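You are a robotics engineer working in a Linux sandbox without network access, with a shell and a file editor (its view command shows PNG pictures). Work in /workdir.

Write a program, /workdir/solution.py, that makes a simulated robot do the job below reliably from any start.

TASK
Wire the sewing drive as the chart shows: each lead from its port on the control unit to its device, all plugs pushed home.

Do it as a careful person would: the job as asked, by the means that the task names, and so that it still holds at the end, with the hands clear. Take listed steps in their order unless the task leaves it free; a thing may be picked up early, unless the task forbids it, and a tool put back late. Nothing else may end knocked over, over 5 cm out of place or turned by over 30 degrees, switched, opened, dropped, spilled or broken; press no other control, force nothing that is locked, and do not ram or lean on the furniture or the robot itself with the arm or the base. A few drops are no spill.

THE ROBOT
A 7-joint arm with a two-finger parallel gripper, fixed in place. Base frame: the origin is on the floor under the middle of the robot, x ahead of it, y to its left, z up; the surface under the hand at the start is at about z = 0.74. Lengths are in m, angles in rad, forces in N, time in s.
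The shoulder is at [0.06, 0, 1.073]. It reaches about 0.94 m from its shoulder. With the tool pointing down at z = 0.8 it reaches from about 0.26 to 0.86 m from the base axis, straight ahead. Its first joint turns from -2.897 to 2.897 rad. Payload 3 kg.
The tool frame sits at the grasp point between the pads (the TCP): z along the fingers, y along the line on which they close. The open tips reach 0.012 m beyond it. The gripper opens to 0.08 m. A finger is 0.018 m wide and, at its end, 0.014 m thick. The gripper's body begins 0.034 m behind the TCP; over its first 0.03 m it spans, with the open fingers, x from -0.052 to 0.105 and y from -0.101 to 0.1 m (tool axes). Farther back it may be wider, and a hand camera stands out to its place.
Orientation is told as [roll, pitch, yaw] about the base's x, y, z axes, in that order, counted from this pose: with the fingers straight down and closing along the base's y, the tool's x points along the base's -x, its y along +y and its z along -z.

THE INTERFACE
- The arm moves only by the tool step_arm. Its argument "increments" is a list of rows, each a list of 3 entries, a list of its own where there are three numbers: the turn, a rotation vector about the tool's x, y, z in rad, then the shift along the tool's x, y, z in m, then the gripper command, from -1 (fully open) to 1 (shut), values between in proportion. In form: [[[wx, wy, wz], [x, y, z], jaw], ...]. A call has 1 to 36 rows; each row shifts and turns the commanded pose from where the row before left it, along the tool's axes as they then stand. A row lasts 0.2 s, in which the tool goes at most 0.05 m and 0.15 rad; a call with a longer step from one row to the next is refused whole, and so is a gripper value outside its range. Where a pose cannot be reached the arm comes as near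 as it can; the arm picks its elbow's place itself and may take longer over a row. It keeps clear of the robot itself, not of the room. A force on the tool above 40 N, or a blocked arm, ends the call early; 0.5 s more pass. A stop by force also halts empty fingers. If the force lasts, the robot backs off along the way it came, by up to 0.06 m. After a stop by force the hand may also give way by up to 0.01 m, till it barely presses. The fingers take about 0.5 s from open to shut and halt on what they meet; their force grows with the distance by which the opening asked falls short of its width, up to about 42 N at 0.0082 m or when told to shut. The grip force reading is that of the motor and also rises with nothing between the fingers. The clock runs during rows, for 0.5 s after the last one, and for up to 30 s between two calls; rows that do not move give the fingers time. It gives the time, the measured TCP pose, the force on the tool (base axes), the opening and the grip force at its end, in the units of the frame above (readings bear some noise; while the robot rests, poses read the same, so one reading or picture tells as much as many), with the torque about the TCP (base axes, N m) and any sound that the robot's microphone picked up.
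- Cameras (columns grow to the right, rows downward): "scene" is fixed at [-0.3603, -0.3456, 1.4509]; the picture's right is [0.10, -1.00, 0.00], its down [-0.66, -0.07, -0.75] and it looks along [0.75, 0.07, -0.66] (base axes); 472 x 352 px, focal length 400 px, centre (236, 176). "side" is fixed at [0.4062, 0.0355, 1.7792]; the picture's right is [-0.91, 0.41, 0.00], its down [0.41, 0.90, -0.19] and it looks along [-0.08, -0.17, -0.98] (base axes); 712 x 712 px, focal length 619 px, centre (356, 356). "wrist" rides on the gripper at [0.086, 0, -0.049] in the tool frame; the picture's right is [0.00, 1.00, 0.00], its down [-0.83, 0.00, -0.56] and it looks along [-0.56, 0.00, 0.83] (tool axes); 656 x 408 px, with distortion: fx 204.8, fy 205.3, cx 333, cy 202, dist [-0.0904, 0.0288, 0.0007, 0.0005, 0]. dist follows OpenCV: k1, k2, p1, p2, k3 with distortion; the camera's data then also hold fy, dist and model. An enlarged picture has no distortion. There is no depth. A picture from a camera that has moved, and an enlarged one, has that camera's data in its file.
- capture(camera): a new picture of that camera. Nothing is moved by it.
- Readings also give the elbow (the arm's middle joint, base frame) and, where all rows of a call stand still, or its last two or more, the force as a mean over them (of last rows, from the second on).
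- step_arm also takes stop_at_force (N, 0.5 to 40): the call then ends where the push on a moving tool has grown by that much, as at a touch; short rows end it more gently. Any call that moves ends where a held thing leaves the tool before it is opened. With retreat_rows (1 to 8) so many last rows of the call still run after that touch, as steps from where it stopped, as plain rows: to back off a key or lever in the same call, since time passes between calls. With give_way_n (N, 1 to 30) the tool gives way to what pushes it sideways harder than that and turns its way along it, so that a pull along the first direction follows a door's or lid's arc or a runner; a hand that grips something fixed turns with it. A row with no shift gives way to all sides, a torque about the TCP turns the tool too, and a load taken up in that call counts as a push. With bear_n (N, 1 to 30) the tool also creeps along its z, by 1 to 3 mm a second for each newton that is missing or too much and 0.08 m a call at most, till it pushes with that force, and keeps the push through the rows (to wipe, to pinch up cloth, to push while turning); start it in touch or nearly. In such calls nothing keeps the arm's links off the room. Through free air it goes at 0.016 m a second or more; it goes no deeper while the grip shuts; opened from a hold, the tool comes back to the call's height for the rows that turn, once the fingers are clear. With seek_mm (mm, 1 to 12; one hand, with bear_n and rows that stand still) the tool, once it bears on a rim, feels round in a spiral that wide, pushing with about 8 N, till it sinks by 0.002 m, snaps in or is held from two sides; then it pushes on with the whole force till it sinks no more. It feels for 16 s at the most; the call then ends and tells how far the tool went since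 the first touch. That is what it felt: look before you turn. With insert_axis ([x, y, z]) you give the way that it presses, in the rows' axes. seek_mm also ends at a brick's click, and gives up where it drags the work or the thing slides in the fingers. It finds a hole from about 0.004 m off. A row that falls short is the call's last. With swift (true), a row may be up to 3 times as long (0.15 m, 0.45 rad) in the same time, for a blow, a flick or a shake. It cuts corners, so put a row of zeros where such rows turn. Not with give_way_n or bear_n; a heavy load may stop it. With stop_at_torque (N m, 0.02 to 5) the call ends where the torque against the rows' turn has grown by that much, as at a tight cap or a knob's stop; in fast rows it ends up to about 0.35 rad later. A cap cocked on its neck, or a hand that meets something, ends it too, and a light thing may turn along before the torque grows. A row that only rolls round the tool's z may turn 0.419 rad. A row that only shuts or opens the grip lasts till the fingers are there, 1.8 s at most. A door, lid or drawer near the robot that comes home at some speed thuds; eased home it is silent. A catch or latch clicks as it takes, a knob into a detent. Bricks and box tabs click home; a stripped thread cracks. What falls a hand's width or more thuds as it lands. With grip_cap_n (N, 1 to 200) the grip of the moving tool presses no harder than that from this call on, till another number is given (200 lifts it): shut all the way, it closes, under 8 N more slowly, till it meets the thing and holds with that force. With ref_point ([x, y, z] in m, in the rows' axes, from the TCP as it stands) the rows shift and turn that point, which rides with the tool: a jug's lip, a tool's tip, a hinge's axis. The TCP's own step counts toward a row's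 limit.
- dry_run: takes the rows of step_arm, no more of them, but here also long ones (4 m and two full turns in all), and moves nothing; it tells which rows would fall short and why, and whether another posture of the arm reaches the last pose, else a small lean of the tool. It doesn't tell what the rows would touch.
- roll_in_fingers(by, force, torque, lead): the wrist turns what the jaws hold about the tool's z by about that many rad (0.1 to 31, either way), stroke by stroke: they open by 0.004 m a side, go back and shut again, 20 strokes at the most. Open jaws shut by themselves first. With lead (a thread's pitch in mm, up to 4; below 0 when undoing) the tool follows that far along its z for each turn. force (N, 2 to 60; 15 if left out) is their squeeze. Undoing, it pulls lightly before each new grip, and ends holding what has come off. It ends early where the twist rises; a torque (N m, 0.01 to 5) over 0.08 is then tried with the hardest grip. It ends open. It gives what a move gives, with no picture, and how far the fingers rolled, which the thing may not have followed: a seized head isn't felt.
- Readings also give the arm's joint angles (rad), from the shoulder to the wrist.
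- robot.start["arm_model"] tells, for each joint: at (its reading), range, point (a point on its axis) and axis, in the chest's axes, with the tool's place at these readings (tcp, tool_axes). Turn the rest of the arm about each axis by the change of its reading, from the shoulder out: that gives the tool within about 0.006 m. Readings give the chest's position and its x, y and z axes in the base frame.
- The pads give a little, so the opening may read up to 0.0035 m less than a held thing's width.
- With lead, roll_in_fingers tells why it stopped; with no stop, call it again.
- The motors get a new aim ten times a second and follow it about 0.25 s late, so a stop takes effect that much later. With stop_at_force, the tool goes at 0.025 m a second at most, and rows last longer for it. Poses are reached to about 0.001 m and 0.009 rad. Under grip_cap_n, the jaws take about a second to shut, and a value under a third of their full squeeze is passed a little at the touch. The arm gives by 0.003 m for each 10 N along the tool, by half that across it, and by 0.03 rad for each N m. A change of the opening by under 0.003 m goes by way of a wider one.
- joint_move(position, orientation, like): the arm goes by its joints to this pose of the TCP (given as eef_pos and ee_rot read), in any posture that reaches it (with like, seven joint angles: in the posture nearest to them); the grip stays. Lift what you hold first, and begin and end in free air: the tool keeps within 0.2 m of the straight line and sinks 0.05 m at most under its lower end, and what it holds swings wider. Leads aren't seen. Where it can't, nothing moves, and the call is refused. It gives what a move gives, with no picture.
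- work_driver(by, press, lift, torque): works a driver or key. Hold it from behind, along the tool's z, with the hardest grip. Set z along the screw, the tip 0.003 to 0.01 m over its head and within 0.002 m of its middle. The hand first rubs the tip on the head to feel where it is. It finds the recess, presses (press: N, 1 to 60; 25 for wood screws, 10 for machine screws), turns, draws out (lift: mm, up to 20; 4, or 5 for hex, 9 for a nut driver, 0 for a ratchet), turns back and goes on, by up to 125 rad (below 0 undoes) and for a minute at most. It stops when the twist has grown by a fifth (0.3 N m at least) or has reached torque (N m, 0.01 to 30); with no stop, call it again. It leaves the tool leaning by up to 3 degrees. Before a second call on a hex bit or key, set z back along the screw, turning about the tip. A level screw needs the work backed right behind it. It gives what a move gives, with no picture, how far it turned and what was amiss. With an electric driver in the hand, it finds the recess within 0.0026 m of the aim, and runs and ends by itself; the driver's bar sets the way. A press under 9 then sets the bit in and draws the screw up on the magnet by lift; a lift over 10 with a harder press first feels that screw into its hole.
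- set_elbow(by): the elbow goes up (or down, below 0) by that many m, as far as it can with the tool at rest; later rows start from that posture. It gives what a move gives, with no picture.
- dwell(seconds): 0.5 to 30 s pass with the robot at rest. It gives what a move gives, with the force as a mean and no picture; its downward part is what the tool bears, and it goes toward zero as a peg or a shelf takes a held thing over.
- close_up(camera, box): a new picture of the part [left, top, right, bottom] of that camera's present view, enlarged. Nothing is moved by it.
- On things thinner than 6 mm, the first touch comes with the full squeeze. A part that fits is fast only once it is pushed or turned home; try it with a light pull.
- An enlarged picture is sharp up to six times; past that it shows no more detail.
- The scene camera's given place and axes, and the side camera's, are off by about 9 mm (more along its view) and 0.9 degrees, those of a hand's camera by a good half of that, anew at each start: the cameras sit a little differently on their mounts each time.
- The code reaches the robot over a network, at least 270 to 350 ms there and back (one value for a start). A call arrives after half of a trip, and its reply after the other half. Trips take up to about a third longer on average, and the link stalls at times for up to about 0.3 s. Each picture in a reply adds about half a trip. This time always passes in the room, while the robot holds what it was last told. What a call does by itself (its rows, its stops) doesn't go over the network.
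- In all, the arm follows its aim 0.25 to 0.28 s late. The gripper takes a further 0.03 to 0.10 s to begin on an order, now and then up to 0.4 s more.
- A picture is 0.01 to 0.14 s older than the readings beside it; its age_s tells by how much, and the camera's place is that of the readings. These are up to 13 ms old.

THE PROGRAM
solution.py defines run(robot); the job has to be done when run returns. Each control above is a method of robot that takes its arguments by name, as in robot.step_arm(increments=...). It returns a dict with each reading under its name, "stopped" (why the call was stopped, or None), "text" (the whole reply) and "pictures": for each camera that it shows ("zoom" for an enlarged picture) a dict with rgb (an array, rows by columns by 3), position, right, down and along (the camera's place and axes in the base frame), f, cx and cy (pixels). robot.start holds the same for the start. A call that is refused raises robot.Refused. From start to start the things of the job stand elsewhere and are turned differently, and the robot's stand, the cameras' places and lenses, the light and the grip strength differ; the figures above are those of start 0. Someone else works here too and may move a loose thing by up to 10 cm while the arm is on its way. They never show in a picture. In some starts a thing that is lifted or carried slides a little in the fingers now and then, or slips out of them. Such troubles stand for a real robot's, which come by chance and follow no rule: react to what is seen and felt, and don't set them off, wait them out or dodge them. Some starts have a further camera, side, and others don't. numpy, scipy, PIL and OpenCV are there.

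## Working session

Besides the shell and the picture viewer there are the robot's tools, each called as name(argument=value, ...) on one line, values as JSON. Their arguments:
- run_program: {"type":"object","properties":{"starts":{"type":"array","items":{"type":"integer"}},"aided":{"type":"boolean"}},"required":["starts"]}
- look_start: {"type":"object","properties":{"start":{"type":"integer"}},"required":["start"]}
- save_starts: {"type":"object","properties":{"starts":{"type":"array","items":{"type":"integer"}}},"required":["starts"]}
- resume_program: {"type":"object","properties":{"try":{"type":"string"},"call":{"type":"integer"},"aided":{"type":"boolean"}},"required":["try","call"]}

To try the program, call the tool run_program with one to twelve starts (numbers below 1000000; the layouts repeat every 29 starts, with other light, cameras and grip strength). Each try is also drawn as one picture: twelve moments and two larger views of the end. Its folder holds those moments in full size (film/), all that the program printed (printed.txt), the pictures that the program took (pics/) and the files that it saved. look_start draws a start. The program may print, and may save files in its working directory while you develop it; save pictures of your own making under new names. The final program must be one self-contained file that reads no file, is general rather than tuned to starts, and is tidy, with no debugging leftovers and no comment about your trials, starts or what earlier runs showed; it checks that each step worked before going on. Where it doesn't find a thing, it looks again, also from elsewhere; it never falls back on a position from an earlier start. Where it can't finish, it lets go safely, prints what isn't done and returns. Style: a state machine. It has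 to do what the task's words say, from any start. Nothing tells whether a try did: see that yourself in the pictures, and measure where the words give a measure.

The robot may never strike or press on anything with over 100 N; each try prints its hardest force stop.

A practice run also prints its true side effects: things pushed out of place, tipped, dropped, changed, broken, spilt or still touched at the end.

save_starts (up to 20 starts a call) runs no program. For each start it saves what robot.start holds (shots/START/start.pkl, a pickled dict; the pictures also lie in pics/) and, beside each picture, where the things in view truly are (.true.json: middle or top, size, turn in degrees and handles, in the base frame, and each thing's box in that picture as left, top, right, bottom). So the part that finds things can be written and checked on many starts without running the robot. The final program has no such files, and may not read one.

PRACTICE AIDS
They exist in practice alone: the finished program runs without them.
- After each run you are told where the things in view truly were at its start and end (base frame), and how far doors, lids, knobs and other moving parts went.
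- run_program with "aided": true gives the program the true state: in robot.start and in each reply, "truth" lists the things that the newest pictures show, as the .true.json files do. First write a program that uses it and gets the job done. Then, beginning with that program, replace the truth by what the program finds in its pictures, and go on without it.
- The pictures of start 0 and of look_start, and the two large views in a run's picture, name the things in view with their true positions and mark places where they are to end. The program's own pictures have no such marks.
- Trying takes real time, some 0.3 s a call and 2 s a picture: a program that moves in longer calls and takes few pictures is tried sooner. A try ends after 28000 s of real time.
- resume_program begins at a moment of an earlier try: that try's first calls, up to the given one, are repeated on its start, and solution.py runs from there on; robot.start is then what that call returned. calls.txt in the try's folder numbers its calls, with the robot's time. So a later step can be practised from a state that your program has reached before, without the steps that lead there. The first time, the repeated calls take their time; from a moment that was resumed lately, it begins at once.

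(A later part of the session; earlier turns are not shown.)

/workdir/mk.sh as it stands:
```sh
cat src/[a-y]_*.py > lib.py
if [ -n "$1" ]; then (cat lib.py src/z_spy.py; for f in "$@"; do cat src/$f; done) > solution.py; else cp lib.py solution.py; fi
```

run_program(starts=[1039,1040,1041,1042,1043])

```text
start 1039: the program ran to its end; ended at 880 s after 461 calls; force stops 0; side effects: none; picture: runs/033_start1039/film.png
truly, at the start (base frame, m): green lead middle [0.196, -0.195, 0.745]; green plug middle [0.301, -0.239, 0.748], turned -146.0 degrees; green plug middle [0.192, -0.307, 0.748], turned -147.0 degrees; yellow lead middle [0.378, -0.041, 0.743]; yellow plug middle [0.484, -0.077, 0.748], turned -144.0 degrees; yellow plug middle [0.378, -0.153, 0.748], turned -144.0 degrees; red lead middle [0.021, -0.378, 0.743]; red plug middle [0.134, -0.375, 0.748], turned -124.0 degrees; red plug middle [0.062, -0.484, 0.748], turned -123.0 degrees; blue lead middle [0.223, -0.184, 0.743]; blue plug middle [0.328, -0.205, 0.748], turned -139.0 degrees; blue plug middle [0.237, -0.299, 0.748], turned -140.0 degrees
truly, at the end (base frame, m): green lead middle [0.366, -0.198, 0.762]; green plug middle [0.495, -0.177, 0.776], turned -135.0 degrees; green plug middle [0.347, -0.325, 0.776], turned -135.0 degrees; yellow lead middle [0.193, -0.36, 0.762]; yellow plug middle [0.315, -0.355, 0.776], turned -135.0 degrees; yellow plug middle [0.186, -0.483, 0.776], turned -136.0 degrees; red lead middle [0.298, -0.259, 0.76]; red plug middle [0.425, -0.248, 0.776], turned -135.0 degrees; red plug middle [0.285, -0.387, 0.776], turned -136.0 degrees; blue lead middle [0.128, -0.43, 0.762]; blue plug middle [0.253, -0.417, 0.776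], turned -135.0 degrees; blue plug middle [0.112, -0.558, 0.776], turned -135.0 degrees; pink footbed middle [-0.05, -0.622, 0.762], turned -135.0 degrees; heel strap middle [0.039, -0.732, 0.771], turned -135.0 degrees; cork midsole middle [-0.113, -0.686, 0.766], turned -135.0 degrees; sole board middle [-0.113, -0.686, 0.75], turned -135.0 degrees
GRASP_PLUG: something lies under the fingers

start 1040: the program ran to its end; ended at 760 s after 412 calls; force stops 0; side effects: none; picture: runs/033_start1040/film.png
truly, at the start (base frame, m): green lead middle [0.171, -0.288, 0.743]; green plug middle [0.281, -0.314, 0.748], turned -138.0 degrees; green plug middle [0.185, -0.401, 0.748], turned -138.0 degrees; yellow lead middle [0.373, 0.012, 0.743]; yellow plug middle [0.475, -0.034, 0.748], turned -150.0 degrees; yellow plug middle [0.363, -0.099, 0.748], turned -150.0 degrees; red lead middle [0.108, -0.293, 0.744]; red plug middle [0.204, -0.351, 0.748], turned -157.0 degrees; red plug middle [0.085, -0.404, 0.748], turned -155.0 degrees; blue lead middle [0.307, -0.152, 0.743]; blue plug middle [0.421, -0.168, 0.748], turned -136.0 degrees; blue plug middle [0.327, -0.258, 0.748], turned -136.0 degrees; wiring chart middle [0.504, -0.538, 0.873], turned -151.0 degrees
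truly, at the end (base frame, m): green lead middle [0.401, -0.16, 0.766]; green plug middle [0.531, -0.142, 0.776], turned -135.0 degrees; green plug middle [0.383, -0.289, 0.776], turned -135.0 degrees; yellow lead middle [0.228, -0.325, 0.762]; yellow plug middle [0.35, -0.319, 0.776], turned -135.0 degrees; yellow plug middle [0.222, -0.448, 0.776], turned -135.0 degrees; red lead middle [0.334, -0.224, 0.761]; red plug middle [0.46, -0.213, 0.776], turned -135.0 degrees; red plug middle [0.321, -0.352, 0.776], turned -135.0 degrees; blue lead middle [0.159, -0.399, 0.765]; blue plug middle [0.288, -0.382, 0.776], turned -135.0 degrees; blue plug middle [0.147, -0.522, 0.776], turned -135.0 degrees; pink footbed middle [-0.014, -0.587, 0.762], turned -135.0 degrees; heel strap middle [0.074, -0.696, 0.771], turned -135.0 degrees; cork midsole middle [-0.078, -0.651, 0.766], turned -135.0 degrees; sole board middle [-0.078, -0.651, 0.75], turned -135.0 degrees

start 1041: the program ran to its end; ended at 695 s after 399 calls; force stops 0; side effects: none; picture: runs/033_start1041/film.png
truly, at the start (base frame, m): green lead middle [0.313, 0.22, 0.743]; green plug middle [0.352, 0.326, 0.748], turned -55.0 degrees; green plug middle [0.426, 0.219, 0.748], turned -55.0 degrees; yellow lead middle [0.109, 0.35, 0.744]; yellow plug middle [0.115, 0.461, 0.748], turned -38.0 degrees; yellow plug middle [0.217, 0.38, 0.748], turned -39.0 degrees; red lead middle [0.485, 0.021, 0.743]; red plug middle [0.464, 0.132, 0.748], turned -24.0 degrees; red plug middle [0.583, 0.078, 0.748], turned -24.0 degrees; blue lead middle [0.198, 0.31, 0.743]; blue plug middle [0.201, 0.421, 0.748], turned -39.0 degrees; blue plug middle [0.306, 0.342, 0.748], turned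 -36.0 degrees; pink footbed middle [0.622, 0.021, 0.762], turned -45.0 degrees
truly, at the end (base frame, m): green lead middle [0.195, 0.438, 0.763]; green plug middle [0.177, 0.566, 0.776], turned -45.0 degrees; green plug middle [0.325, 0.418, 0.776], turned -45.0 degrees; yellow lead middle [0.36, 0.263, 0.765]; yellow plug middle [0.355, 0.386, 0.776], turned -45.0 degrees; yellow plug middle [0.483, 0.257, 0.776], turned -45.0 degrees; red lead middle [0.261, 0.368, 0.759]; red plug middle [0.248, 0.495, 0.776], turned -44.0 degrees; red plug middle [0.387, 0.356, 0.776], turned -45.0 degrees; blue lead middle [0.43, 0.196, 0.767]; blue plug middle [0.417, 0.324, 0.776], turned -45.0 degrees; blue plug middle [0.558, 0.183, 0.776], turned -45.0 degrees; pink footbed middle [0.622, 0.021, 0.762], turned -45.0 degrees; heel strap middle [0.732, 0.109, 0.771], turned -45.0 degrees; cork midsole middle [0.686, -0.043, 0.766], turned -45.0 degrees; sole board middle [0.686, -0.042, 0.75], turned -45.0 degrees

start 1042: the program ran to its end; ended at 651 s after 365 calls; force stops 0; side effects: none; picture: runs/033_start1042/film.png
truly, at the start (base frame, m): green lead middle [0.281, 0.23, 0.743]; green plug middle [0.302, 0.341, 0.748], turned -46.0 degrees; green plug middle [0.393, 0.248, 0.748], turned -46.0 degrees; yellow lead middle [0.128, 0.34, 0.744]; yellow plug middle [0.097, 0.447, 0.748], turned -20.0 degrees; yellow plug middle [0.22, 0.404, 0.748], turned -19.0 degrees; red lead middle [0.393, 0.068, 0.743]; red plug middle [0.387, 0.18, 0.748], turned -32.0 degrees; red plug middle [0.497, 0.112, 0.748], turned -32.0 degrees; blue lead middle [0.193, 0.361, 0.743]; blue plug middle [0.188, 0.472, 0.748], turned -33.0 degrees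; blue plug middle [0.297, 0.402, 0.748], turned -33.0 degrees; wiring chart middle [0.481, 0.72, 0.873], turned -38.0 degrees
truly, at the end (base frame, m): green lead middle [0.159, 0.471, 0.767]; green plug middle [0.142, 0.601, 0.776], turned -44.0 degrees; green plug middle [0.289, 0.454, 0.776], turned -46.0 degrees; yellow lead middle [0.325, 0.299, 0.764]; yellow plug middle [0.319, 0.421, 0.776], turned -45.0 degrees; yellow plug middle [0.448, 0.292, 0.776], turned -45.0 degrees; red lead middle [0.224, 0.403, 0.763]; red plug middle [0.212, 0.531, 0.776], turned -44.0 degrees; red plug middle [0.352, 0.391, 0.776], turned -45.0 degrees; blue lead middle [0.395, 0.232, 0.766]; blue plug middle [0.382, 0.359, 0.776], turned -45.0 degrees; blue plug middle [0.522, 0.218, 0.776], turned -45.0 degrees; pink footbed middle [0.587, 0.057, 0.762], turned -45.0 degrees; heel strap middle [0.696, 0.145, 0.771], turned -45.0 degrees; cork midsole middle [0.651, -0.007, 0.766], turned -45.0 degrees; sole board middle [0.651, -0.007, 0.75], turned -45.0 degrees

start 1043: the program ran to its end; ended at 671 s after 387 calls; force stops 0; side effects: none; picture: runs/033_start1043/film.png
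truly, at the start (base frame, m): green lead middle [0.348, 0.252, 0.743]; green plug middle [0.316, 0.361, 0.748], turned -19.0 degrees; green plug middle [0.439, 0.319, 0.748], turned -19.0 degrees; yellow lead middle [0.123, 0.429, 0.743]; yellow plug middle [0.107, 0.54, 0.748], turned -27.0 degrees; yellow plug middle [0.222, 0.481, 0.748], turned -27.0 degrees; red lead middle [0.474, 0.126, 0.743]; red plug middle [0.546, 0.214, 0.748], turned -75.0 degrees; red plug middle [0.58, 0.088, 0.748], turned -75.0 degrees; blue lead middle [0.286, 0.331, 0.744]; blue plug middle [0.312, 0.44, 0.748], turned -49.0 degrees; blue plug middle [0.397, 0.342, 0.748], turned -49.0 degrees; pink footbed middle [0.693, 0.021, 0.762], turned -45.0 degrees
truly, at the end (base frame, m): green lead middle [0.266, 0.436, 0.765]; green plug middle [0.248, 0.566, 0.776], turned -45.0 degrees; green plug middle [0.396, 0.418, 0.776], turned -45.0 degrees; yellow lead middle [0.431, 0.263, 0.763]; yellow plug middle [0.425, 0.386, 0.776], turned -45.0 degrees; yellow plug middle [0.554, 0.257, 0.777], turned -45.0 degrees; red lead middle [0.331, 0.369, 0.76]; red plug middle [0.319, 0.495, 0.776], turned -45.0 degrees; red plug middle [0.458, 0.356, 0.776], turned -45.0 degrees; blue lead middle [0.501, 0.197, 0.766]; blue plug middle [0.488, 0.324, 0.776], turned -45.0 degrees; blue plug middle [0.628, 0.183, 0.776], turned -45.0 degrees; pink footbed middle [0.693, 0.021, 0.762], turned -45.0 degrees; heel strap middle [0.802, 0.109, 0.771], turned -45.0 degrees; cork midsole middle [0.757, -0.043, 0.766], turned -45.0 degrees; sole board middle [0.757, -0.042, 0.75], turned -45.0 degrees
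```

```bash
cd /workdir; cp solution.py /workdir/v/clean_033.py; ls runs/033_start1039; cat runs/033_start1039/printed.txt; ls runs/033_start1039/pics | wc -l; ls runs/033_start1039/film; df -h /workdir | tail -1
```

```text
calls.txt
film
film.png
pics
printed.txt
solution.py
GRASP_PLUG: something lies under the fingers
254
00_0s.png
01_38s.png
02_69s.png
03_113s.png
04_160s.png
05_221s.png
06_278s.png
07_386s.png
08_534s.png
09_696s.png
10_774s.png
11_880s.png
/dev/vda        252G  4.5G   77G   6% /
```

View /workdir/runs/033_start1039/film.png

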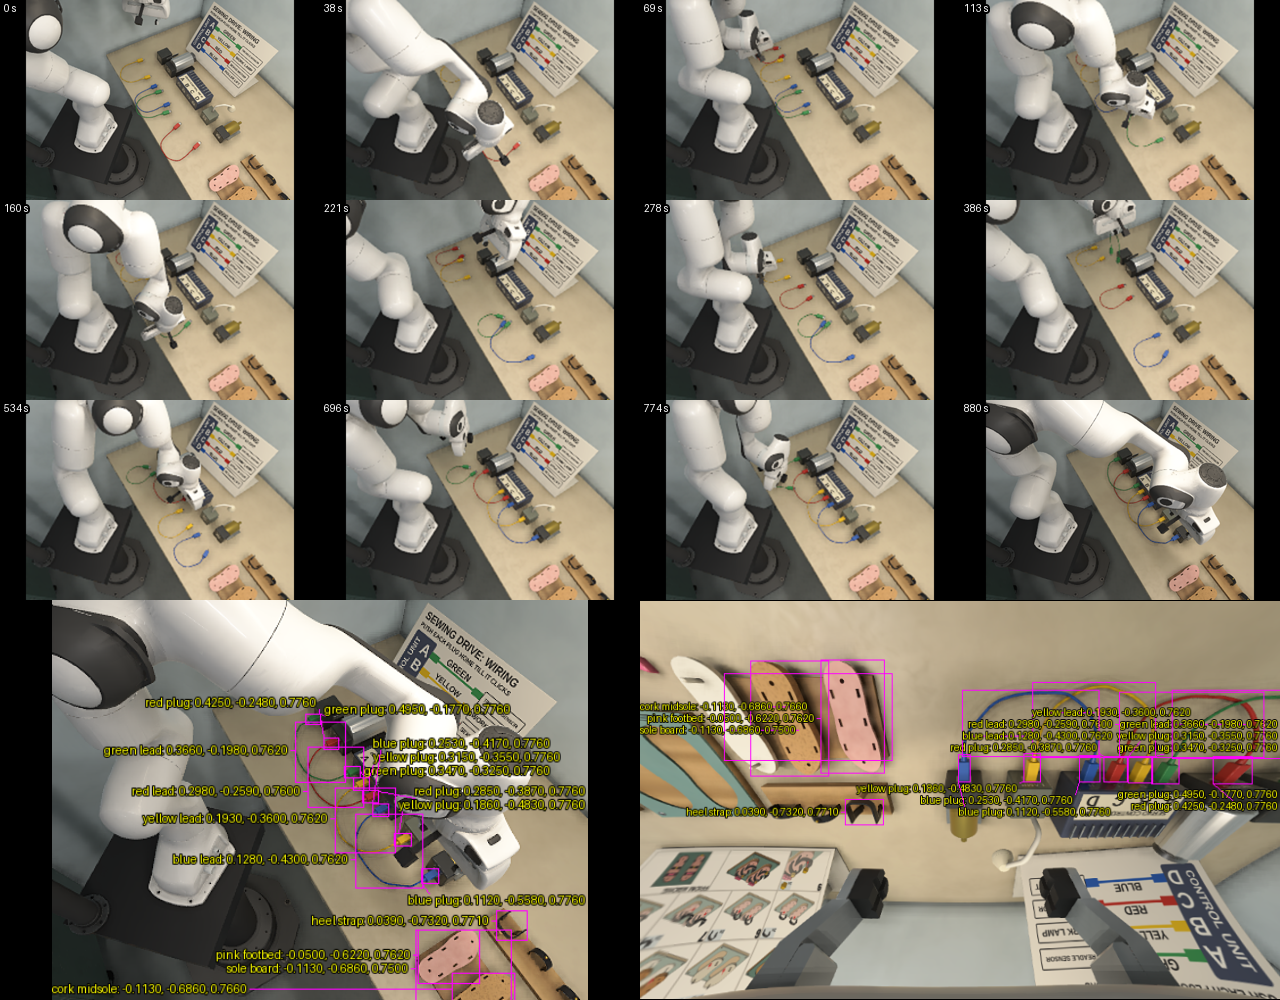

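```bash
cd /workdir; sh mk.sh z_dev5.py; tail -3 solution.py | cut -c1-100
```

```text
    try: JOB.run()
    except Exception: log(traceback.format_exc()); raise
    log('END',len(JOB.seated),'troubles',JOB.troubles,'calls',JOB.robot.n); print('END',len(JOB.seat
```

run_program(starts=[215,216,217,218,219,220,221,222,223,224,225,226], aided=true)

```text
start 215: the program ran to its end; ended at 749 s after 399 calls; force stops 0; side effects: none; picture: runs/034_start215/film.png
truly, at the start (base frame, m): green lead middle [0.3, 0.17, 0.743]; green plug middle [0.312, 0.283, 0.748], turned -41.0 degrees; green plug middle [0.41, 0.197, 0.748], turned -41.0 degrees; yellow lead middle [0.1, 0.455, 0.743]; yellow plug middle [0.075, 0.563, 0.748], turned -23.0 degrees; yellow plug middle [0.195, 0.514, 0.748], turned -23.0 degrees; red lead middle [0.437, 0.043, 0.743]; red plug middle [0.462, 0.153, 0.748], turned -47.0 degrees; red plug middle [0.55, 0.057, 0.748], turned -47.0 degrees; blue lead middle [0.196, 0.362, 0.743]; blue plug middle [0.232, 0.468, 0.748], turned -55.0 degrees; blue plug middle [0.307, 0.362, 0.748], turned -55.0 degrees
truly, at the end (base frame, m): green lead middle [0.195, 0.437, 0.766]; green plug middle [0.177, 0.566, 0.776], turned -45.0 degrees; green plug middle [0.325, 0.418, 0.776], turned -45.0 degrees; yellow lead middle [0.36, 0.263, 0.765]; yellow plug middle [0.355, 0.386, 0.776], turned -45.0 degrees; yellow plug middle [0.483, 0.257, 0.776], turned -45.0 degrees; red lead middle [0.26, 0.368, 0.762]; red plug middle [0.248, 0.495, 0.776], turned -45.0 degrees; red plug middle [0.387, 0.356, 0.776], turned -45.0 degrees; blue lead middle [0.43, 0.196, 0.767]; blue plug middle [0.417, 0.324, 0.777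], turned -45.0 degrees; blue plug middle [0.558, 0.183, 0.776], turned -45.0 degrees; pink footbed middle [0.622, 0.021, 0.762], turned -45.0 degrees; heel strap middle [0.732, 0.109, 0.771], turned -45.0 degrees; cork midsole middle [0.686, -0.043, 0.766], turned -45.0 degrees; sole board middle [0.686, -0.042, 0.75], turned -45.0 degrees
END 8 0 399

start 216: the program ran to its end; ended at 685 s after 392 calls; force stops 0; side effects: none; picture: runs/034_start216/film.png
truly, at the start (base frame, m): green lead middle [0.282, 0.208, 0.744]; green plug middle [0.292, 0.321, 0.748], turned -40.0 degrees; green plug middle [0.391, 0.237, 0.748], turned -40.0 degrees; yellow lead middle [0.073, 0.359, 0.743]; yellow plug middle [0.067, 0.47, 0.748], turned -33.0 degrees; yellow plug middle [0.177, 0.4, 0.748], turned -33.0 degrees; red lead middle [0.445, 0.113, 0.743]; red plug middle [0.453, 0.226, 0.748], turned -39.0 degrees; red plug middle [0.554, 0.144, 0.748], turned -39.0 degrees; blue lead middle [0.225, 0.258, 0.743]; blue plug middle [0.233, 0.369, 0.748], turned -40.0 degrees; blue plug middle [0.333, 0.286, 0.748], turned -40.0 degrees
truly, at the end (base frame, m): green lead middle [0.23, 0.402, 0.764]; green plug middle [0.212, 0.531, 0.776], turned -45.0 degrees; green plug middle [0.36, 0.383, 0.776], turned -45.0 degrees; yellow lead middle [0.395, 0.228, 0.763]; yellow plug middle [0.39, 0.35, 0.777], turned -45.0 degrees; yellow plug middle [0.519, 0.222, 0.776], turned -45.0 degrees; red lead middle [0.296, 0.334, 0.76]; red plug middle [0.283, 0.46, 0.776], turned -45.0 degrees; red plug middle [0.422, 0.321, 0.776], turned -45.0 degrees; blue lead middle [0.467, 0.161, 0.764]; blue plug middle [0.452, 0.288, 0.776], turned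 -45.0 degrees; blue plug middle [0.593, 0.147, 0.776], turned -45.0 degrees; pink footbed middle [0.657, -0.014, 0.762], turned -45.0 degrees; heel strap middle [0.767, 0.074, 0.771], turned -45.0 degrees; cork midsole middle [0.721, -0.078, 0.766], turned -45.0 degrees; sole board middle [0.721, -0.078, 0.75], turned -45.0 degrees
END 8 0 392

start 217: the program ran to its end; ended at 612 s after 347 calls; force stops 0; side effects: none; picture: runs/034_start217/film.png
truly, at the start (base frame, m): green lead middle [0.337, 0.153, 0.743]; green plug middle [0.299, 0.26, 0.748], turned -16.0 degrees; green plug middle [0.425, 0.225, 0.748], turned -16.0 degrees; yellow lead middle [0.074, 0.417, 0.743]; yellow plug middle [0.056, 0.528, 0.748], turned -26.0 degrees; yellow plug middle [0.172, 0.47, 0.748], turned -26.0 degrees; red lead middle [0.406, 0.048, 0.743]; red plug middle [0.432, 0.158, 0.748], turned -48.0 degrees; red plug middle [0.519, 0.061, 0.748], turned -48.0 degrees; blue lead middle [0.244, 0.29, 0.743]; blue plug middle [0.232, 0.389, 0.748], turned -21.0 degrees; blue plug middle [0.353, 0.342, 0.748], turned -21.0 degrees; pink footbed middle [0.622, 0.021, 0.762], turned -45.0 degrees; heel strap middle [0.732, 0.109, 0.771], turned -45.0 degrees
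truly, at the end (base frame, m): green lead middle [0.195, 0.436, 0.766]; green plug middle [0.177, 0.566, 0.776], turned -45.0 degrees; green plug middle [0.325, 0.418, 0.776], turned -45.0 degrees; yellow lead middle [0.36, 0.263, 0.764]; yellow plug middle [0.355, 0.386, 0.776], turned -45.0 degrees; yellow plug middle [0.483, 0.257, 0.776], turned -45.0 degrees; red lead middle [0.26, 0.368, 0.763]; red plug middle [0.248, 0.495, 0.776], turned -45.0 degrees; red plug middle [0.387, 0.356, 0.776], turned -45.0 degrees; blue lead middle [0.425, 0.204, 0.766]; blue plug middle [0.417, 0.324, 0.776], turned -45.0 degrees; blue plug middle [0.558, 0.183, 0.776], turned -45.0 degrees; pink footbed middle [0.622, 0.021, 0.762], turned -45.0 degrees; heel strap middle [0.732, 0.109, 0.771], turned -45.0 degrees; cork midsole middle [0.686, -0.043, 0.766], turned -45.0 degrees; sole board middle [0.686, -0.042, 0.75], turned -45.0 degrees
END 8 0 347

start 218: the program ran to its end; ended at 593 s after 347 calls; force stops 0; side effects: none; picture: runs/034_start218/film.png
truly, at the start (base frame, m): green lead middle [0.317, 0.207, 0.744]; green plug middle [0.341, 0.319, 0.748], turned -45.0 degrees; green plug middle [0.428, 0.222, 0.748], turned -48.0 degrees; yellow lead middle [0.139, 0.401, 0.743]; yellow plug middle [0.132, 0.513, 0.748], turned -32.0 degrees; yellow plug middle [0.242, 0.443, 0.748], turned -32.0 degrees; red lead middle [0.503, -0.024, 0.743]; red plug middle [0.53, 0.085, 0.748], turned -49.0 degrees; red plug middle [0.615, -0.013, 0.748], turned -49.0 degrees; blue lead middle [0.297, 0.262, 0.743]; blue plug middle [0.301, 0.374, 0.748], turned -37.0 degrees; blue plug middle [0.404, 0.295, 0.748], turned -37.0 degrees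; wiring chart middle [0.597, 0.526, 0.873], turned -49.0 degrees
truly, at the end (base frame, m): green lead middle [0.266, 0.366, 0.766]; green plug middle [0.248, 0.495, 0.776], turned -45.0 degrees; green plug middle [0.396, 0.347, 0.776], turned -45.0 degrees; yellow lead middle [0.43, 0.192, 0.764]; yellow plug middle [0.426, 0.315, 0.776], turned -44.0 degrees; yellow plug middle [0.554, 0.187, 0.776], turned -45.0 degrees; red lead middle [0.33, 0.297, 0.763]; red plug middle [0.319, 0.424, 0.776], turned -45.0 degrees; red plug middle [0.458, 0.285, 0.776], turned -45.0 degrees; blue lead middle [0.501, 0.127, 0.766]; blue plug middle [0.488, 0.253, 0.776], turned -45.0 degrees; blue plug middle [0.628, 0.112, 0.776], turned -45.0 degrees; pink footbed middle [0.693, -0.049, 0.762], turned -45.0 degrees; heel strap middle [0.802, 0.039, 0.771], turned -45.0 degrees; cork midsole middle [0.757, -0.113, 0.766], turned -45.0 degrees; sole board middle [0.757, -0.113, 0.75], turned -45.0 degrees
END 8 0 347

start 219: the program ran to its end; ended at 672 s after 370 calls; force stops 0; side effects: none; picture: runs/034_start219/film.png
truly, at the start (base frame, m): green lead middle [0.205, 0.33, 0.743]; green plug middle [0.25, 0.434, 0.748], turned -56.0 degrees; green plug middle [0.317, 0.323, 0.748], turned -59.0 degrees; yellow lead middle [0.009, 0.405, 0.742]; yellow plug middle [0.013, 0.517, 0.748], turned -38.0 degrees; yellow plug middle [0.116, 0.437, 0.748], turned -38.0 degrees; red lead middle [0.442, 0.059, 0.743]; red plug middle [0.421, 0.17, 0.748], turned -25.0 degrees; red plug middle [0.539, 0.115, 0.748], turned -25.0 degrees; blue lead middle [0.198, 0.354, 0.745]; blue plug middle [0.212, 0.464, 0.748], turned -42.0 degrees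; blue plug middle [0.306, 0.379, 0.748], turned -44.0 degrees; wiring chart middle [0.479, 0.666, 0.873], turned -53.0 degrees; pink footbed middle [0.587, 0.057, 0.762], turned -45.0 degrees; heel strap middle [0.696, 0.145, 0.771], turned -45.0 degrees
truly, at the end (base frame, m): green lead middle [0.16, 0.472, 0.767]; green plug middle [0.142, 0.601, 0.776], turned -45.0 degrees; green plug middle [0.29, 0.453, 0.776], turned -45.0 degrees; yellow lead middle [0.324, 0.299, 0.763]; yellow plug middle [0.319, 0.421, 0.776], turned -45.0 degrees; yellow plug middle [0.448, 0.293, 0.776], turned -45.0 degrees; red lead middle [0.224, 0.403, 0.763]; red plug middle [0.213, 0.53, 0.776], turned -44.0 degrees; red plug middle [0.352, 0.391, 0.776], turned -45.0 degrees; blue lead middle [0.396, 0.232, 0.766]; blue plug middle [0.382, 0.359, 0.776], turned -45.0 degrees; blue plug middle [0.522, 0.218, 0.777], turned -46.0 degrees; pink footbed middle [0.587, 0.057, 0.762], turned -45.0 degrees; heel strap middle [0.696, 0.145, 0.771], turned -45.0 degrees; cork midsole middle [0.651, -0.007, 0.766], turned -45.0 degrees; sole board middle [0.651, -0.007, 0.75], turned -45.0 degrees
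END 8 0 370

start 220: the program ran to its end; ended at 652 s after 371 calls; force stops 0; side effects: none; picture: runs/034_start220/film.png
truly, at the start (base frame, m): green lead middle [0.397, 0.226, 0.743]; green plug middle [0.443, 0.329, 0.748], turned -59.0 degrees; green plug middle [0.51, 0.218, 0.748], turned -59.0 degrees; yellow lead middle [0.192, 0.369, 0.744]; yellow plug middle [0.22, 0.475, 0.748], turned -48.0 degrees; yellow plug middle [0.305, 0.379, 0.748], turned -52.0 degrees; red lead middle [0.523, 0.019, 0.743]; red plug middle [0.48, 0.123, 0.748], turned -13.0 degrees; red plug middle [0.607, 0.095, 0.748], turned -13.0 degrees; blue lead middle [0.262, 0.325, 0.743]; blue plug middle [0.278, 0.435, 0.748], turned -43.0 degrees; blue plug middle [0.371, 0.345, 0.748], turned -45.0 degrees
truly, at the end (base frame, m): green lead middle [0.266, 0.437, 0.765]; green plug middle [0.248, 0.566, 0.776], turned -45.0 degrees; green plug middle [0.396, 0.418, 0.776], turned -45.0 degrees; yellow lead middle [0.431, 0.263, 0.764]; yellow plug middle [0.425, 0.386, 0.776], turned -45.0 degrees; yellow plug middle [0.554, 0.257, 0.776], turned -45.0 degrees; red lead middle [0.331, 0.368, 0.761]; red plug middle [0.319, 0.495, 0.776], turned -45.0 degrees; red plug middle [0.458, 0.356, 0.776], turned -45.0 degrees; blue lead middle [0.501, 0.197, 0.766]; blue plug middle [0.488, 0.324, 0.776], turned -45.0 degrees; blue plug middle [0.628, 0.183, 0.776], turned -45.0 degrees; pink footbed middle [0.693, 0.021, 0.762], turned -45.0 degrees; heel strap middle [0.802, 0.109, 0.771], turned -45.0 degrees; cork midsole middle [0.757, -0.043, 0.766], turned -45.0 degrees; sole board middle [0.757, -0.042, 0.75], turned -45.0 degrees
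END 8 0 371

start 221: the program ran to its end; ended at 671 s after 372 calls; force stops 0; side effects: none; picture: runs/034_start221/film.png
truly, at the start (base frame, m): green lead middle [0.406, 0.155, 0.743]; green plug middle [0.437, 0.264, 0.748], turned -51.0 degrees; green plug middle [0.519, 0.163, 0.748], turned -51.0 degrees; yellow lead middle [0.238, 0.287, 0.744]; yellow plug middle [0.255, 0.397, 0.748], turned -44.0 degrees; yellow plug middle [0.348, 0.306, 0.748], turned -45.0 degrees; red lead middle [0.551, -0.004, 0.743]; red plug middle [0.558, 0.108, 0.748], turned -39.0 degrees; red plug middle [0.66, 0.027, 0.748], turned -39.0 degrees; blue lead middle [0.316, 0.293, 0.743]; blue plug middle [0.32, 0.405, 0.748], turned -38.0 degrees; blue plug middle [0.423, 0.325, 0.748], turned -38.0 degrees
truly, at the end (base frame, m): green lead middle [0.301, 0.401, 0.766]; green plug middle [0.283, 0.531, 0.776], turned -45.0 degrees; green plug middle [0.431, 0.383, 0.776], turned -45.0 degrees; yellow lead middle [0.466, 0.228, 0.765]; yellow plug middle [0.461, 0.35, 0.776], turned -45.0 degrees; yellow plug middle [0.589, 0.222, 0.776], turned -45.0 degrees; red lead middle [0.366, 0.332, 0.762]; red plug middle [0.354, 0.459, 0.776], turned -44.0 degrees; red plug middle [0.493, 0.321, 0.776], turned -45.0 degrees; blue lead middle [0.536, 0.161, 0.767]; blue plug middle [0.523, 0.288, 0.777], turned -45.0 degrees; blue plug middle [0.664, 0.148, 0.776], turned -45.0 degrees; pink footbed middle [0.728, -0.014, 0.762], turned -45.0 degrees; heel strap middle [0.838, 0.074, 0.771], turned -45.0 degrees; cork midsole middle [0.792, -0.078, 0.766], turned -45.0 degrees; sole board middle [0.792, -0.078, 0.75], turned -45.0 degrees
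END 8 0 372

start 222: the program ran to its end; ended at 659 s after 369 calls; force stops 0; side effects: none; picture: runs/034_start222/film.png
truly, at the start (base frame, m): green lead middle [0.393, 0.135, 0.743]; green plug middle [0.356, 0.241, 0.748], turned -16.0 degrees; green plug middle [0.481, 0.206, 0.748], turned -16.0 degrees; yellow lead middle [0.112, 0.445, 0.743]; yellow plug middle [0.141, 0.553, 0.748], turned -51.0 degrees; yellow plug middle [0.224, 0.453, 0.748], turned -51.0 degrees; red lead middle [0.493, -0.012, 0.743]; red plug middle [0.493, 0.101, 0.748], turned -35.0 degrees; red plug middle [0.599, 0.026, 0.748], turned -35.0 degrees; blue lead middle [0.219, 0.331, 0.743]; blue plug middle [0.267, 0.432, 0.748], turned -61.0 degrees; blue plug middle [0.33, 0.318, 0.748], turned -61.0 degrees; pink footbed middle [0.657, -0.014, 0.762], turned -45.0 degrees; heel strap middle [0.767, 0.074, 0.771], turned -45.0 degrees; cork midsole middle [0.721, -0.078, 0.766], turned -45.0 degrees; sole board middle [0.721, -0.078, 0.75], turned -45.0 degrees
truly, at the end (base frame, m): green lead middle [0.23, 0.401, 0.766]; green plug middle [0.212, 0.531, 0.776], turned -45.0 degrees; green plug middle [0.36, 0.383, 0.776], turned -45.0 degrees; yellow lead middle [0.395, 0.228, 0.764]; yellow plug middle [0.39, 0.35, 0.776], turned -45.0 degrees; yellow plug middle [0.519, 0.222, 0.776], turned -45.0 degrees; red lead middle [0.295, 0.332, 0.763]; red plug middle [0.283, 0.46, 0.776], turned -45.0 degrees; red plug middle [0.423, 0.321, 0.776], turned -45.0 degrees; blue lead middle [0.466, 0.161, 0.766]; blue plug middle [0.452, 0.288, 0.776], turned -45.0 degrees; blue plug middle [0.593, 0.148, 0.776], turned -45.0 degrees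; pink footbed middle [0.657, -0.014, 0.762], turned -45.0 degrees; heel strap middle [0.767, 0.074, 0.771], turned -45.0 degrees; cork midsole middle [0.721, -0.078, 0.766], turned -45.0 degrees; sole board middle [0.721, -0.078, 0.75], turned -45.0 degrees
END 8 0 369

start 223: the program ran to its end; ended at 600 s after 344 calls; force stops 0; side effects: none; picture: runs/034_start223/film.png
truly, at the start (base frame, m): green lead middle [0.302, 0.25, 0.743]; green plug middle [0.386, 0.317, 0.748], turned -87.0 degrees; green plug middle [0.401, 0.213, 0.748], turned -74.0 degrees; yellow lead middle [0.117, 0.511, 0.743]; yellow plug middle [0.125, 0.622, 0.748], turned -40.0 degrees; yellow plug middle [0.225, 0.538, 0.748], turned -40.0 degrees; red lead middle [0.457, 0.119, 0.743]; red plug middle [0.521, 0.212, 0.748], turned -70.0 degrees; red plug middle [0.566, 0.09, 0.748], turned -70.0 degrees; blue lead middle [0.252, 0.363, 0.743]; blue plug middle [0.247, 0.472, 0.748], turned -36.0 degrees; blue plug middle [0.358, 0.404, 0.748], turned -34.0 degrees; pink footbed middle [0.657, 0.057, 0.762], turned -45.0 degrees; cork midsole middle [0.721, -0.007, 0.766], turned -45.0 degrees; sole board middle [0.721, -0.007, 0.75], turned -45.0 degrees
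truly, at the end (base frame, m): green lead middle [0.23, 0.472, 0.766]; green plug middle [0.212, 0.601, 0.776], turned -45.0 degrees; green plug middle [0.36, 0.453, 0.776], turned -45.0 degrees; yellow lead middle [0.395, 0.299, 0.764]; yellow plug middle [0.39, 0.421, 0.776], turned -45.0 degrees; yellow plug middle [0.519, 0.293, 0.776], turned -45.0 degrees; red lead middle [0.295, 0.403, 0.762]; red plug middle [0.283, 0.531, 0.776], turned -44.0 degrees; red plug middle [0.422, 0.391, 0.776], turned -45.0 degrees; blue lead middle [0.466, 0.232, 0.766]; blue plug middle [0.452, 0.359, 0.776], turned -45.0 degrees; blue plug middle [0.593, 0.218, 0.776], turned -45.0 degrees; pink footbed middle [0.657, 0.057, 0.762], turned -45.0 degrees; heel strap middle [0.767, 0.145, 0.771], turned -45.0 degrees; cork midsole middle [0.721, -0.007, 0.766], turned -45.0 degrees; sole board middle [0.721, -0.007, 0.75], turned -45.0 degrees
END 8 0 344

start 224: the program ran to its end; ended at 1099 s after 551 calls; force stops 2, the hardest at 40 N; side effects: none; picture: runs/034_start224/film.png
truly, at the start (base frame, m): green lead middle [0.275, -0.149, 0.745]; green plug middle [0.348, -0.242, 0.748], turned -173.0 degrees; green plug middle [0.222, -0.24, 0.748], turned -169.0 degrees; yellow lead middle [0.394, -0.05, 0.743]; yellow plug middle [0.497, -0.009, 0.748], turned -104.0 degrees; yellow plug middle [0.466, -0.135, 0.748], turned -104.0 degrees; red lead middle [0.081, -0.267, 0.742]; red plug middle [0.17, -0.336, 0.748], turned -163.0 degrees; red plug middle [0.046, -0.375, 0.748], turned -163.0 degrees; blue lead middle [0.277, -0.163, 0.743]; blue plug middle [0.39, -0.169, 0.748], turned -131.0 degrees; blue plug middle [0.299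, -0.274, 0.748], turned -131.0 degrees; wiring chart middle [0.476, -0.636, 0.873], turned -135.0 degrees
truly, at the end (base frame, m): green lead middle [0.404, -0.16, 0.762]; green plug middle [0.531, -0.142, 0.776], turned -135.0 degrees; green plug middle [0.383, -0.289, 0.776], turned -135.0 degrees; yellow lead middle [0.228, -0.325, 0.762]; yellow plug middle [0.35, -0.319, 0.776], turned -135.0 degrees; yellow plug middle [0.222, -0.448, 0.776], turned -135.0 degrees; red lead middle [0.334, -0.227, 0.758]; red plug middle [0.46, -0.213, 0.776], turned -135.0 degrees; red plug middle [0.32, -0.352, 0.776], turned -135.0 degrees; blue lead middle [0.164, -0.395, 0.765]; blue plug middle [0.288, -0.382, 0.776], turned -135.0 degrees; blue plug middle [0.147, -0.522, 0.776], turned -135.0 degrees; pink footbed middle [-0.014, -0.587, 0.762], turned -135.0 degrees; heel strap middle [0.074, -0.696, 0.771], turned -135.0 degrees; cork midsole middle [-0.078, -0.651, 0.766], turned -135.0 degrees; sole board middle [-0.078, -0.651, 0.75], turned -135.0 degrees
END 8 0 551

start 225: the program ran to its end; ended at 642 s after 342 calls; force stops 0; side effects: none; picture: runs/034_start225/film.png
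truly, at the start (base frame, m): green lead middle [0.317, 0.264, 0.743]; green plug middle [0.392, 0.348, 0.748], turned -77.0 degrees; green plug middle [0.422, 0.222, 0.748], turned -77.0 degrees; yellow lead middle [0.107, 0.474, 0.743]; yellow plug middle [0.132, 0.583, 0.748], turned -48.0 degrees; yellow plug middle [0.218, 0.486, 0.748], turned -48.0 degrees; red lead middle [0.441, 0.139, 0.743]; red plug middle [0.52, 0.22, 0.748], turned -79.0 degrees; red plug middle [0.544, 0.092, 0.748], turned -79.0 degrees; blue lead middle [0.248, 0.375, 0.743]; blue plug middle [0.266, 0.485, 0.748], turned -45.0 degrees; blue plug middle [0.358, 0.393, 0.748], turned -45.0 degrees; pink footbed middle [0.657, 0.057, 0.762], turned -45.0 degrees; cork midsole middle [0.721, -0.007, 0.766], turned -45.0 degrees; sole board middle [0.721, -0.007, 0.75], turned -45.0 degrees; heel strap middle [0.767, 0.145, 0.771], turned -45.0 degrees
truly, at the end (base frame, m): green lead middle [0.23, 0.472, 0.767]; green plug middle [0.212, 0.601, 0.776], turned -45.0 degrees; green plug middle [0.36, 0.454, 0.776], turned -45.0 degrees; yellow lead middle [0.395, 0.298, 0.766]; yellow plug middle [0.39, 0.421, 0.776], turned -45.0 degrees; yellow plug middle [0.519, 0.293, 0.776], turned -45.0 degrees; red lead middle [0.295, 0.403, 0.764]; red plug middle [0.283, 0.531, 0.776], turned -44.0 degrees; red plug middle [0.422, 0.391, 0.776], turned -45.0 degrees; blue lead middle [0.466, 0.232, 0.767]; blue plug middle [0.452, 0.359, 0.777], turned -45.0 degrees; blue plug middle [0.593, 0.218, 0.776], turned -45.0 degrees; pink footbed middle [0.657, 0.057, 0.762], turned -45.0 degrees; heel strap middle [0.767, 0.145, 0.771], turned -45.0 degrees; cork midsole middle [0.721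, -0.007, 0.766], turned -45.0 degrees; sole board middle [0.721, -0.007, 0.75], turned -45.0 degrees
END 8 0 342

start 226: the program ran to its end; ended at 689 s after 386 calls; force stops 0; side effects: none; picture: runs/034_start226/film.png
truly, at the start (base frame, m): green lead middle [0.358, 0.254, 0.743]; green plug middle [0.395, 0.361, 0.748], turned -55.0 degrees; green plug middle [0.472, 0.255, 0.748], turned -54.0 degrees; yellow lead middle [0.189, 0.521, 0.743]; yellow plug middle [0.252, 0.613, 0.748], turned -70.0 degrees; yellow plug middle [0.297, 0.491, 0.748], turned -70.0 degrees; red lead middle [0.479, 0.063, 0.743]; red plug middle [0.488, 0.175, 0.748], turned -40.0 degrees; red plug middle [0.588, 0.092, 0.748], turned -40.0 degrees; blue lead middle [0.287, 0.278, 0.744]; blue plug middle [0.314, 0.388, 0.748], turned -45.0 degrees; blue plug middle [0.395, 0.291, 0.748], turned -48.0 degrees
truly, at the end (base frame, m): green lead middle [0.301, 0.401, 0.766]; green plug middle [0.283, 0.531, 0.776], turned -45.0 degrees; green plug middle [0.431, 0.383, 0.776], turned -45.0 degrees; yellow lead middle [0.466, 0.228, 0.765]; yellow plug middle [0.461, 0.35, 0.777], turned -45.0 degrees; yellow plug middle [0.589, 0.222, 0.776], turned -45.0 degrees; red lead middle [0.365, 0.332, 0.763]; red plug middle [0.354, 0.46, 0.776], turned -45.0 degrees; red plug middle [0.493, 0.321, 0.776], turned -45.0 degrees; blue lead middle [0.537, 0.162, 0.766]; blue plug middle [0.523, 0.288, 0.776], turned -45.0 degrees; blue plug middle [0.664, 0.148, 0.776], turned -45.0 degrees; pink footbed middle [0.728, -0.014, 0.762], turned -45.0 degrees; heel strap middle [0.838, 0.074, 0.771], turned -45.0 degrees; cork midsole middle [0.792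, -0.078, 0.766], turned -45.0 degrees; sole board middle [0.792, -0.078, 0.75], turned -45.0 degrees
END 8 0 386
```

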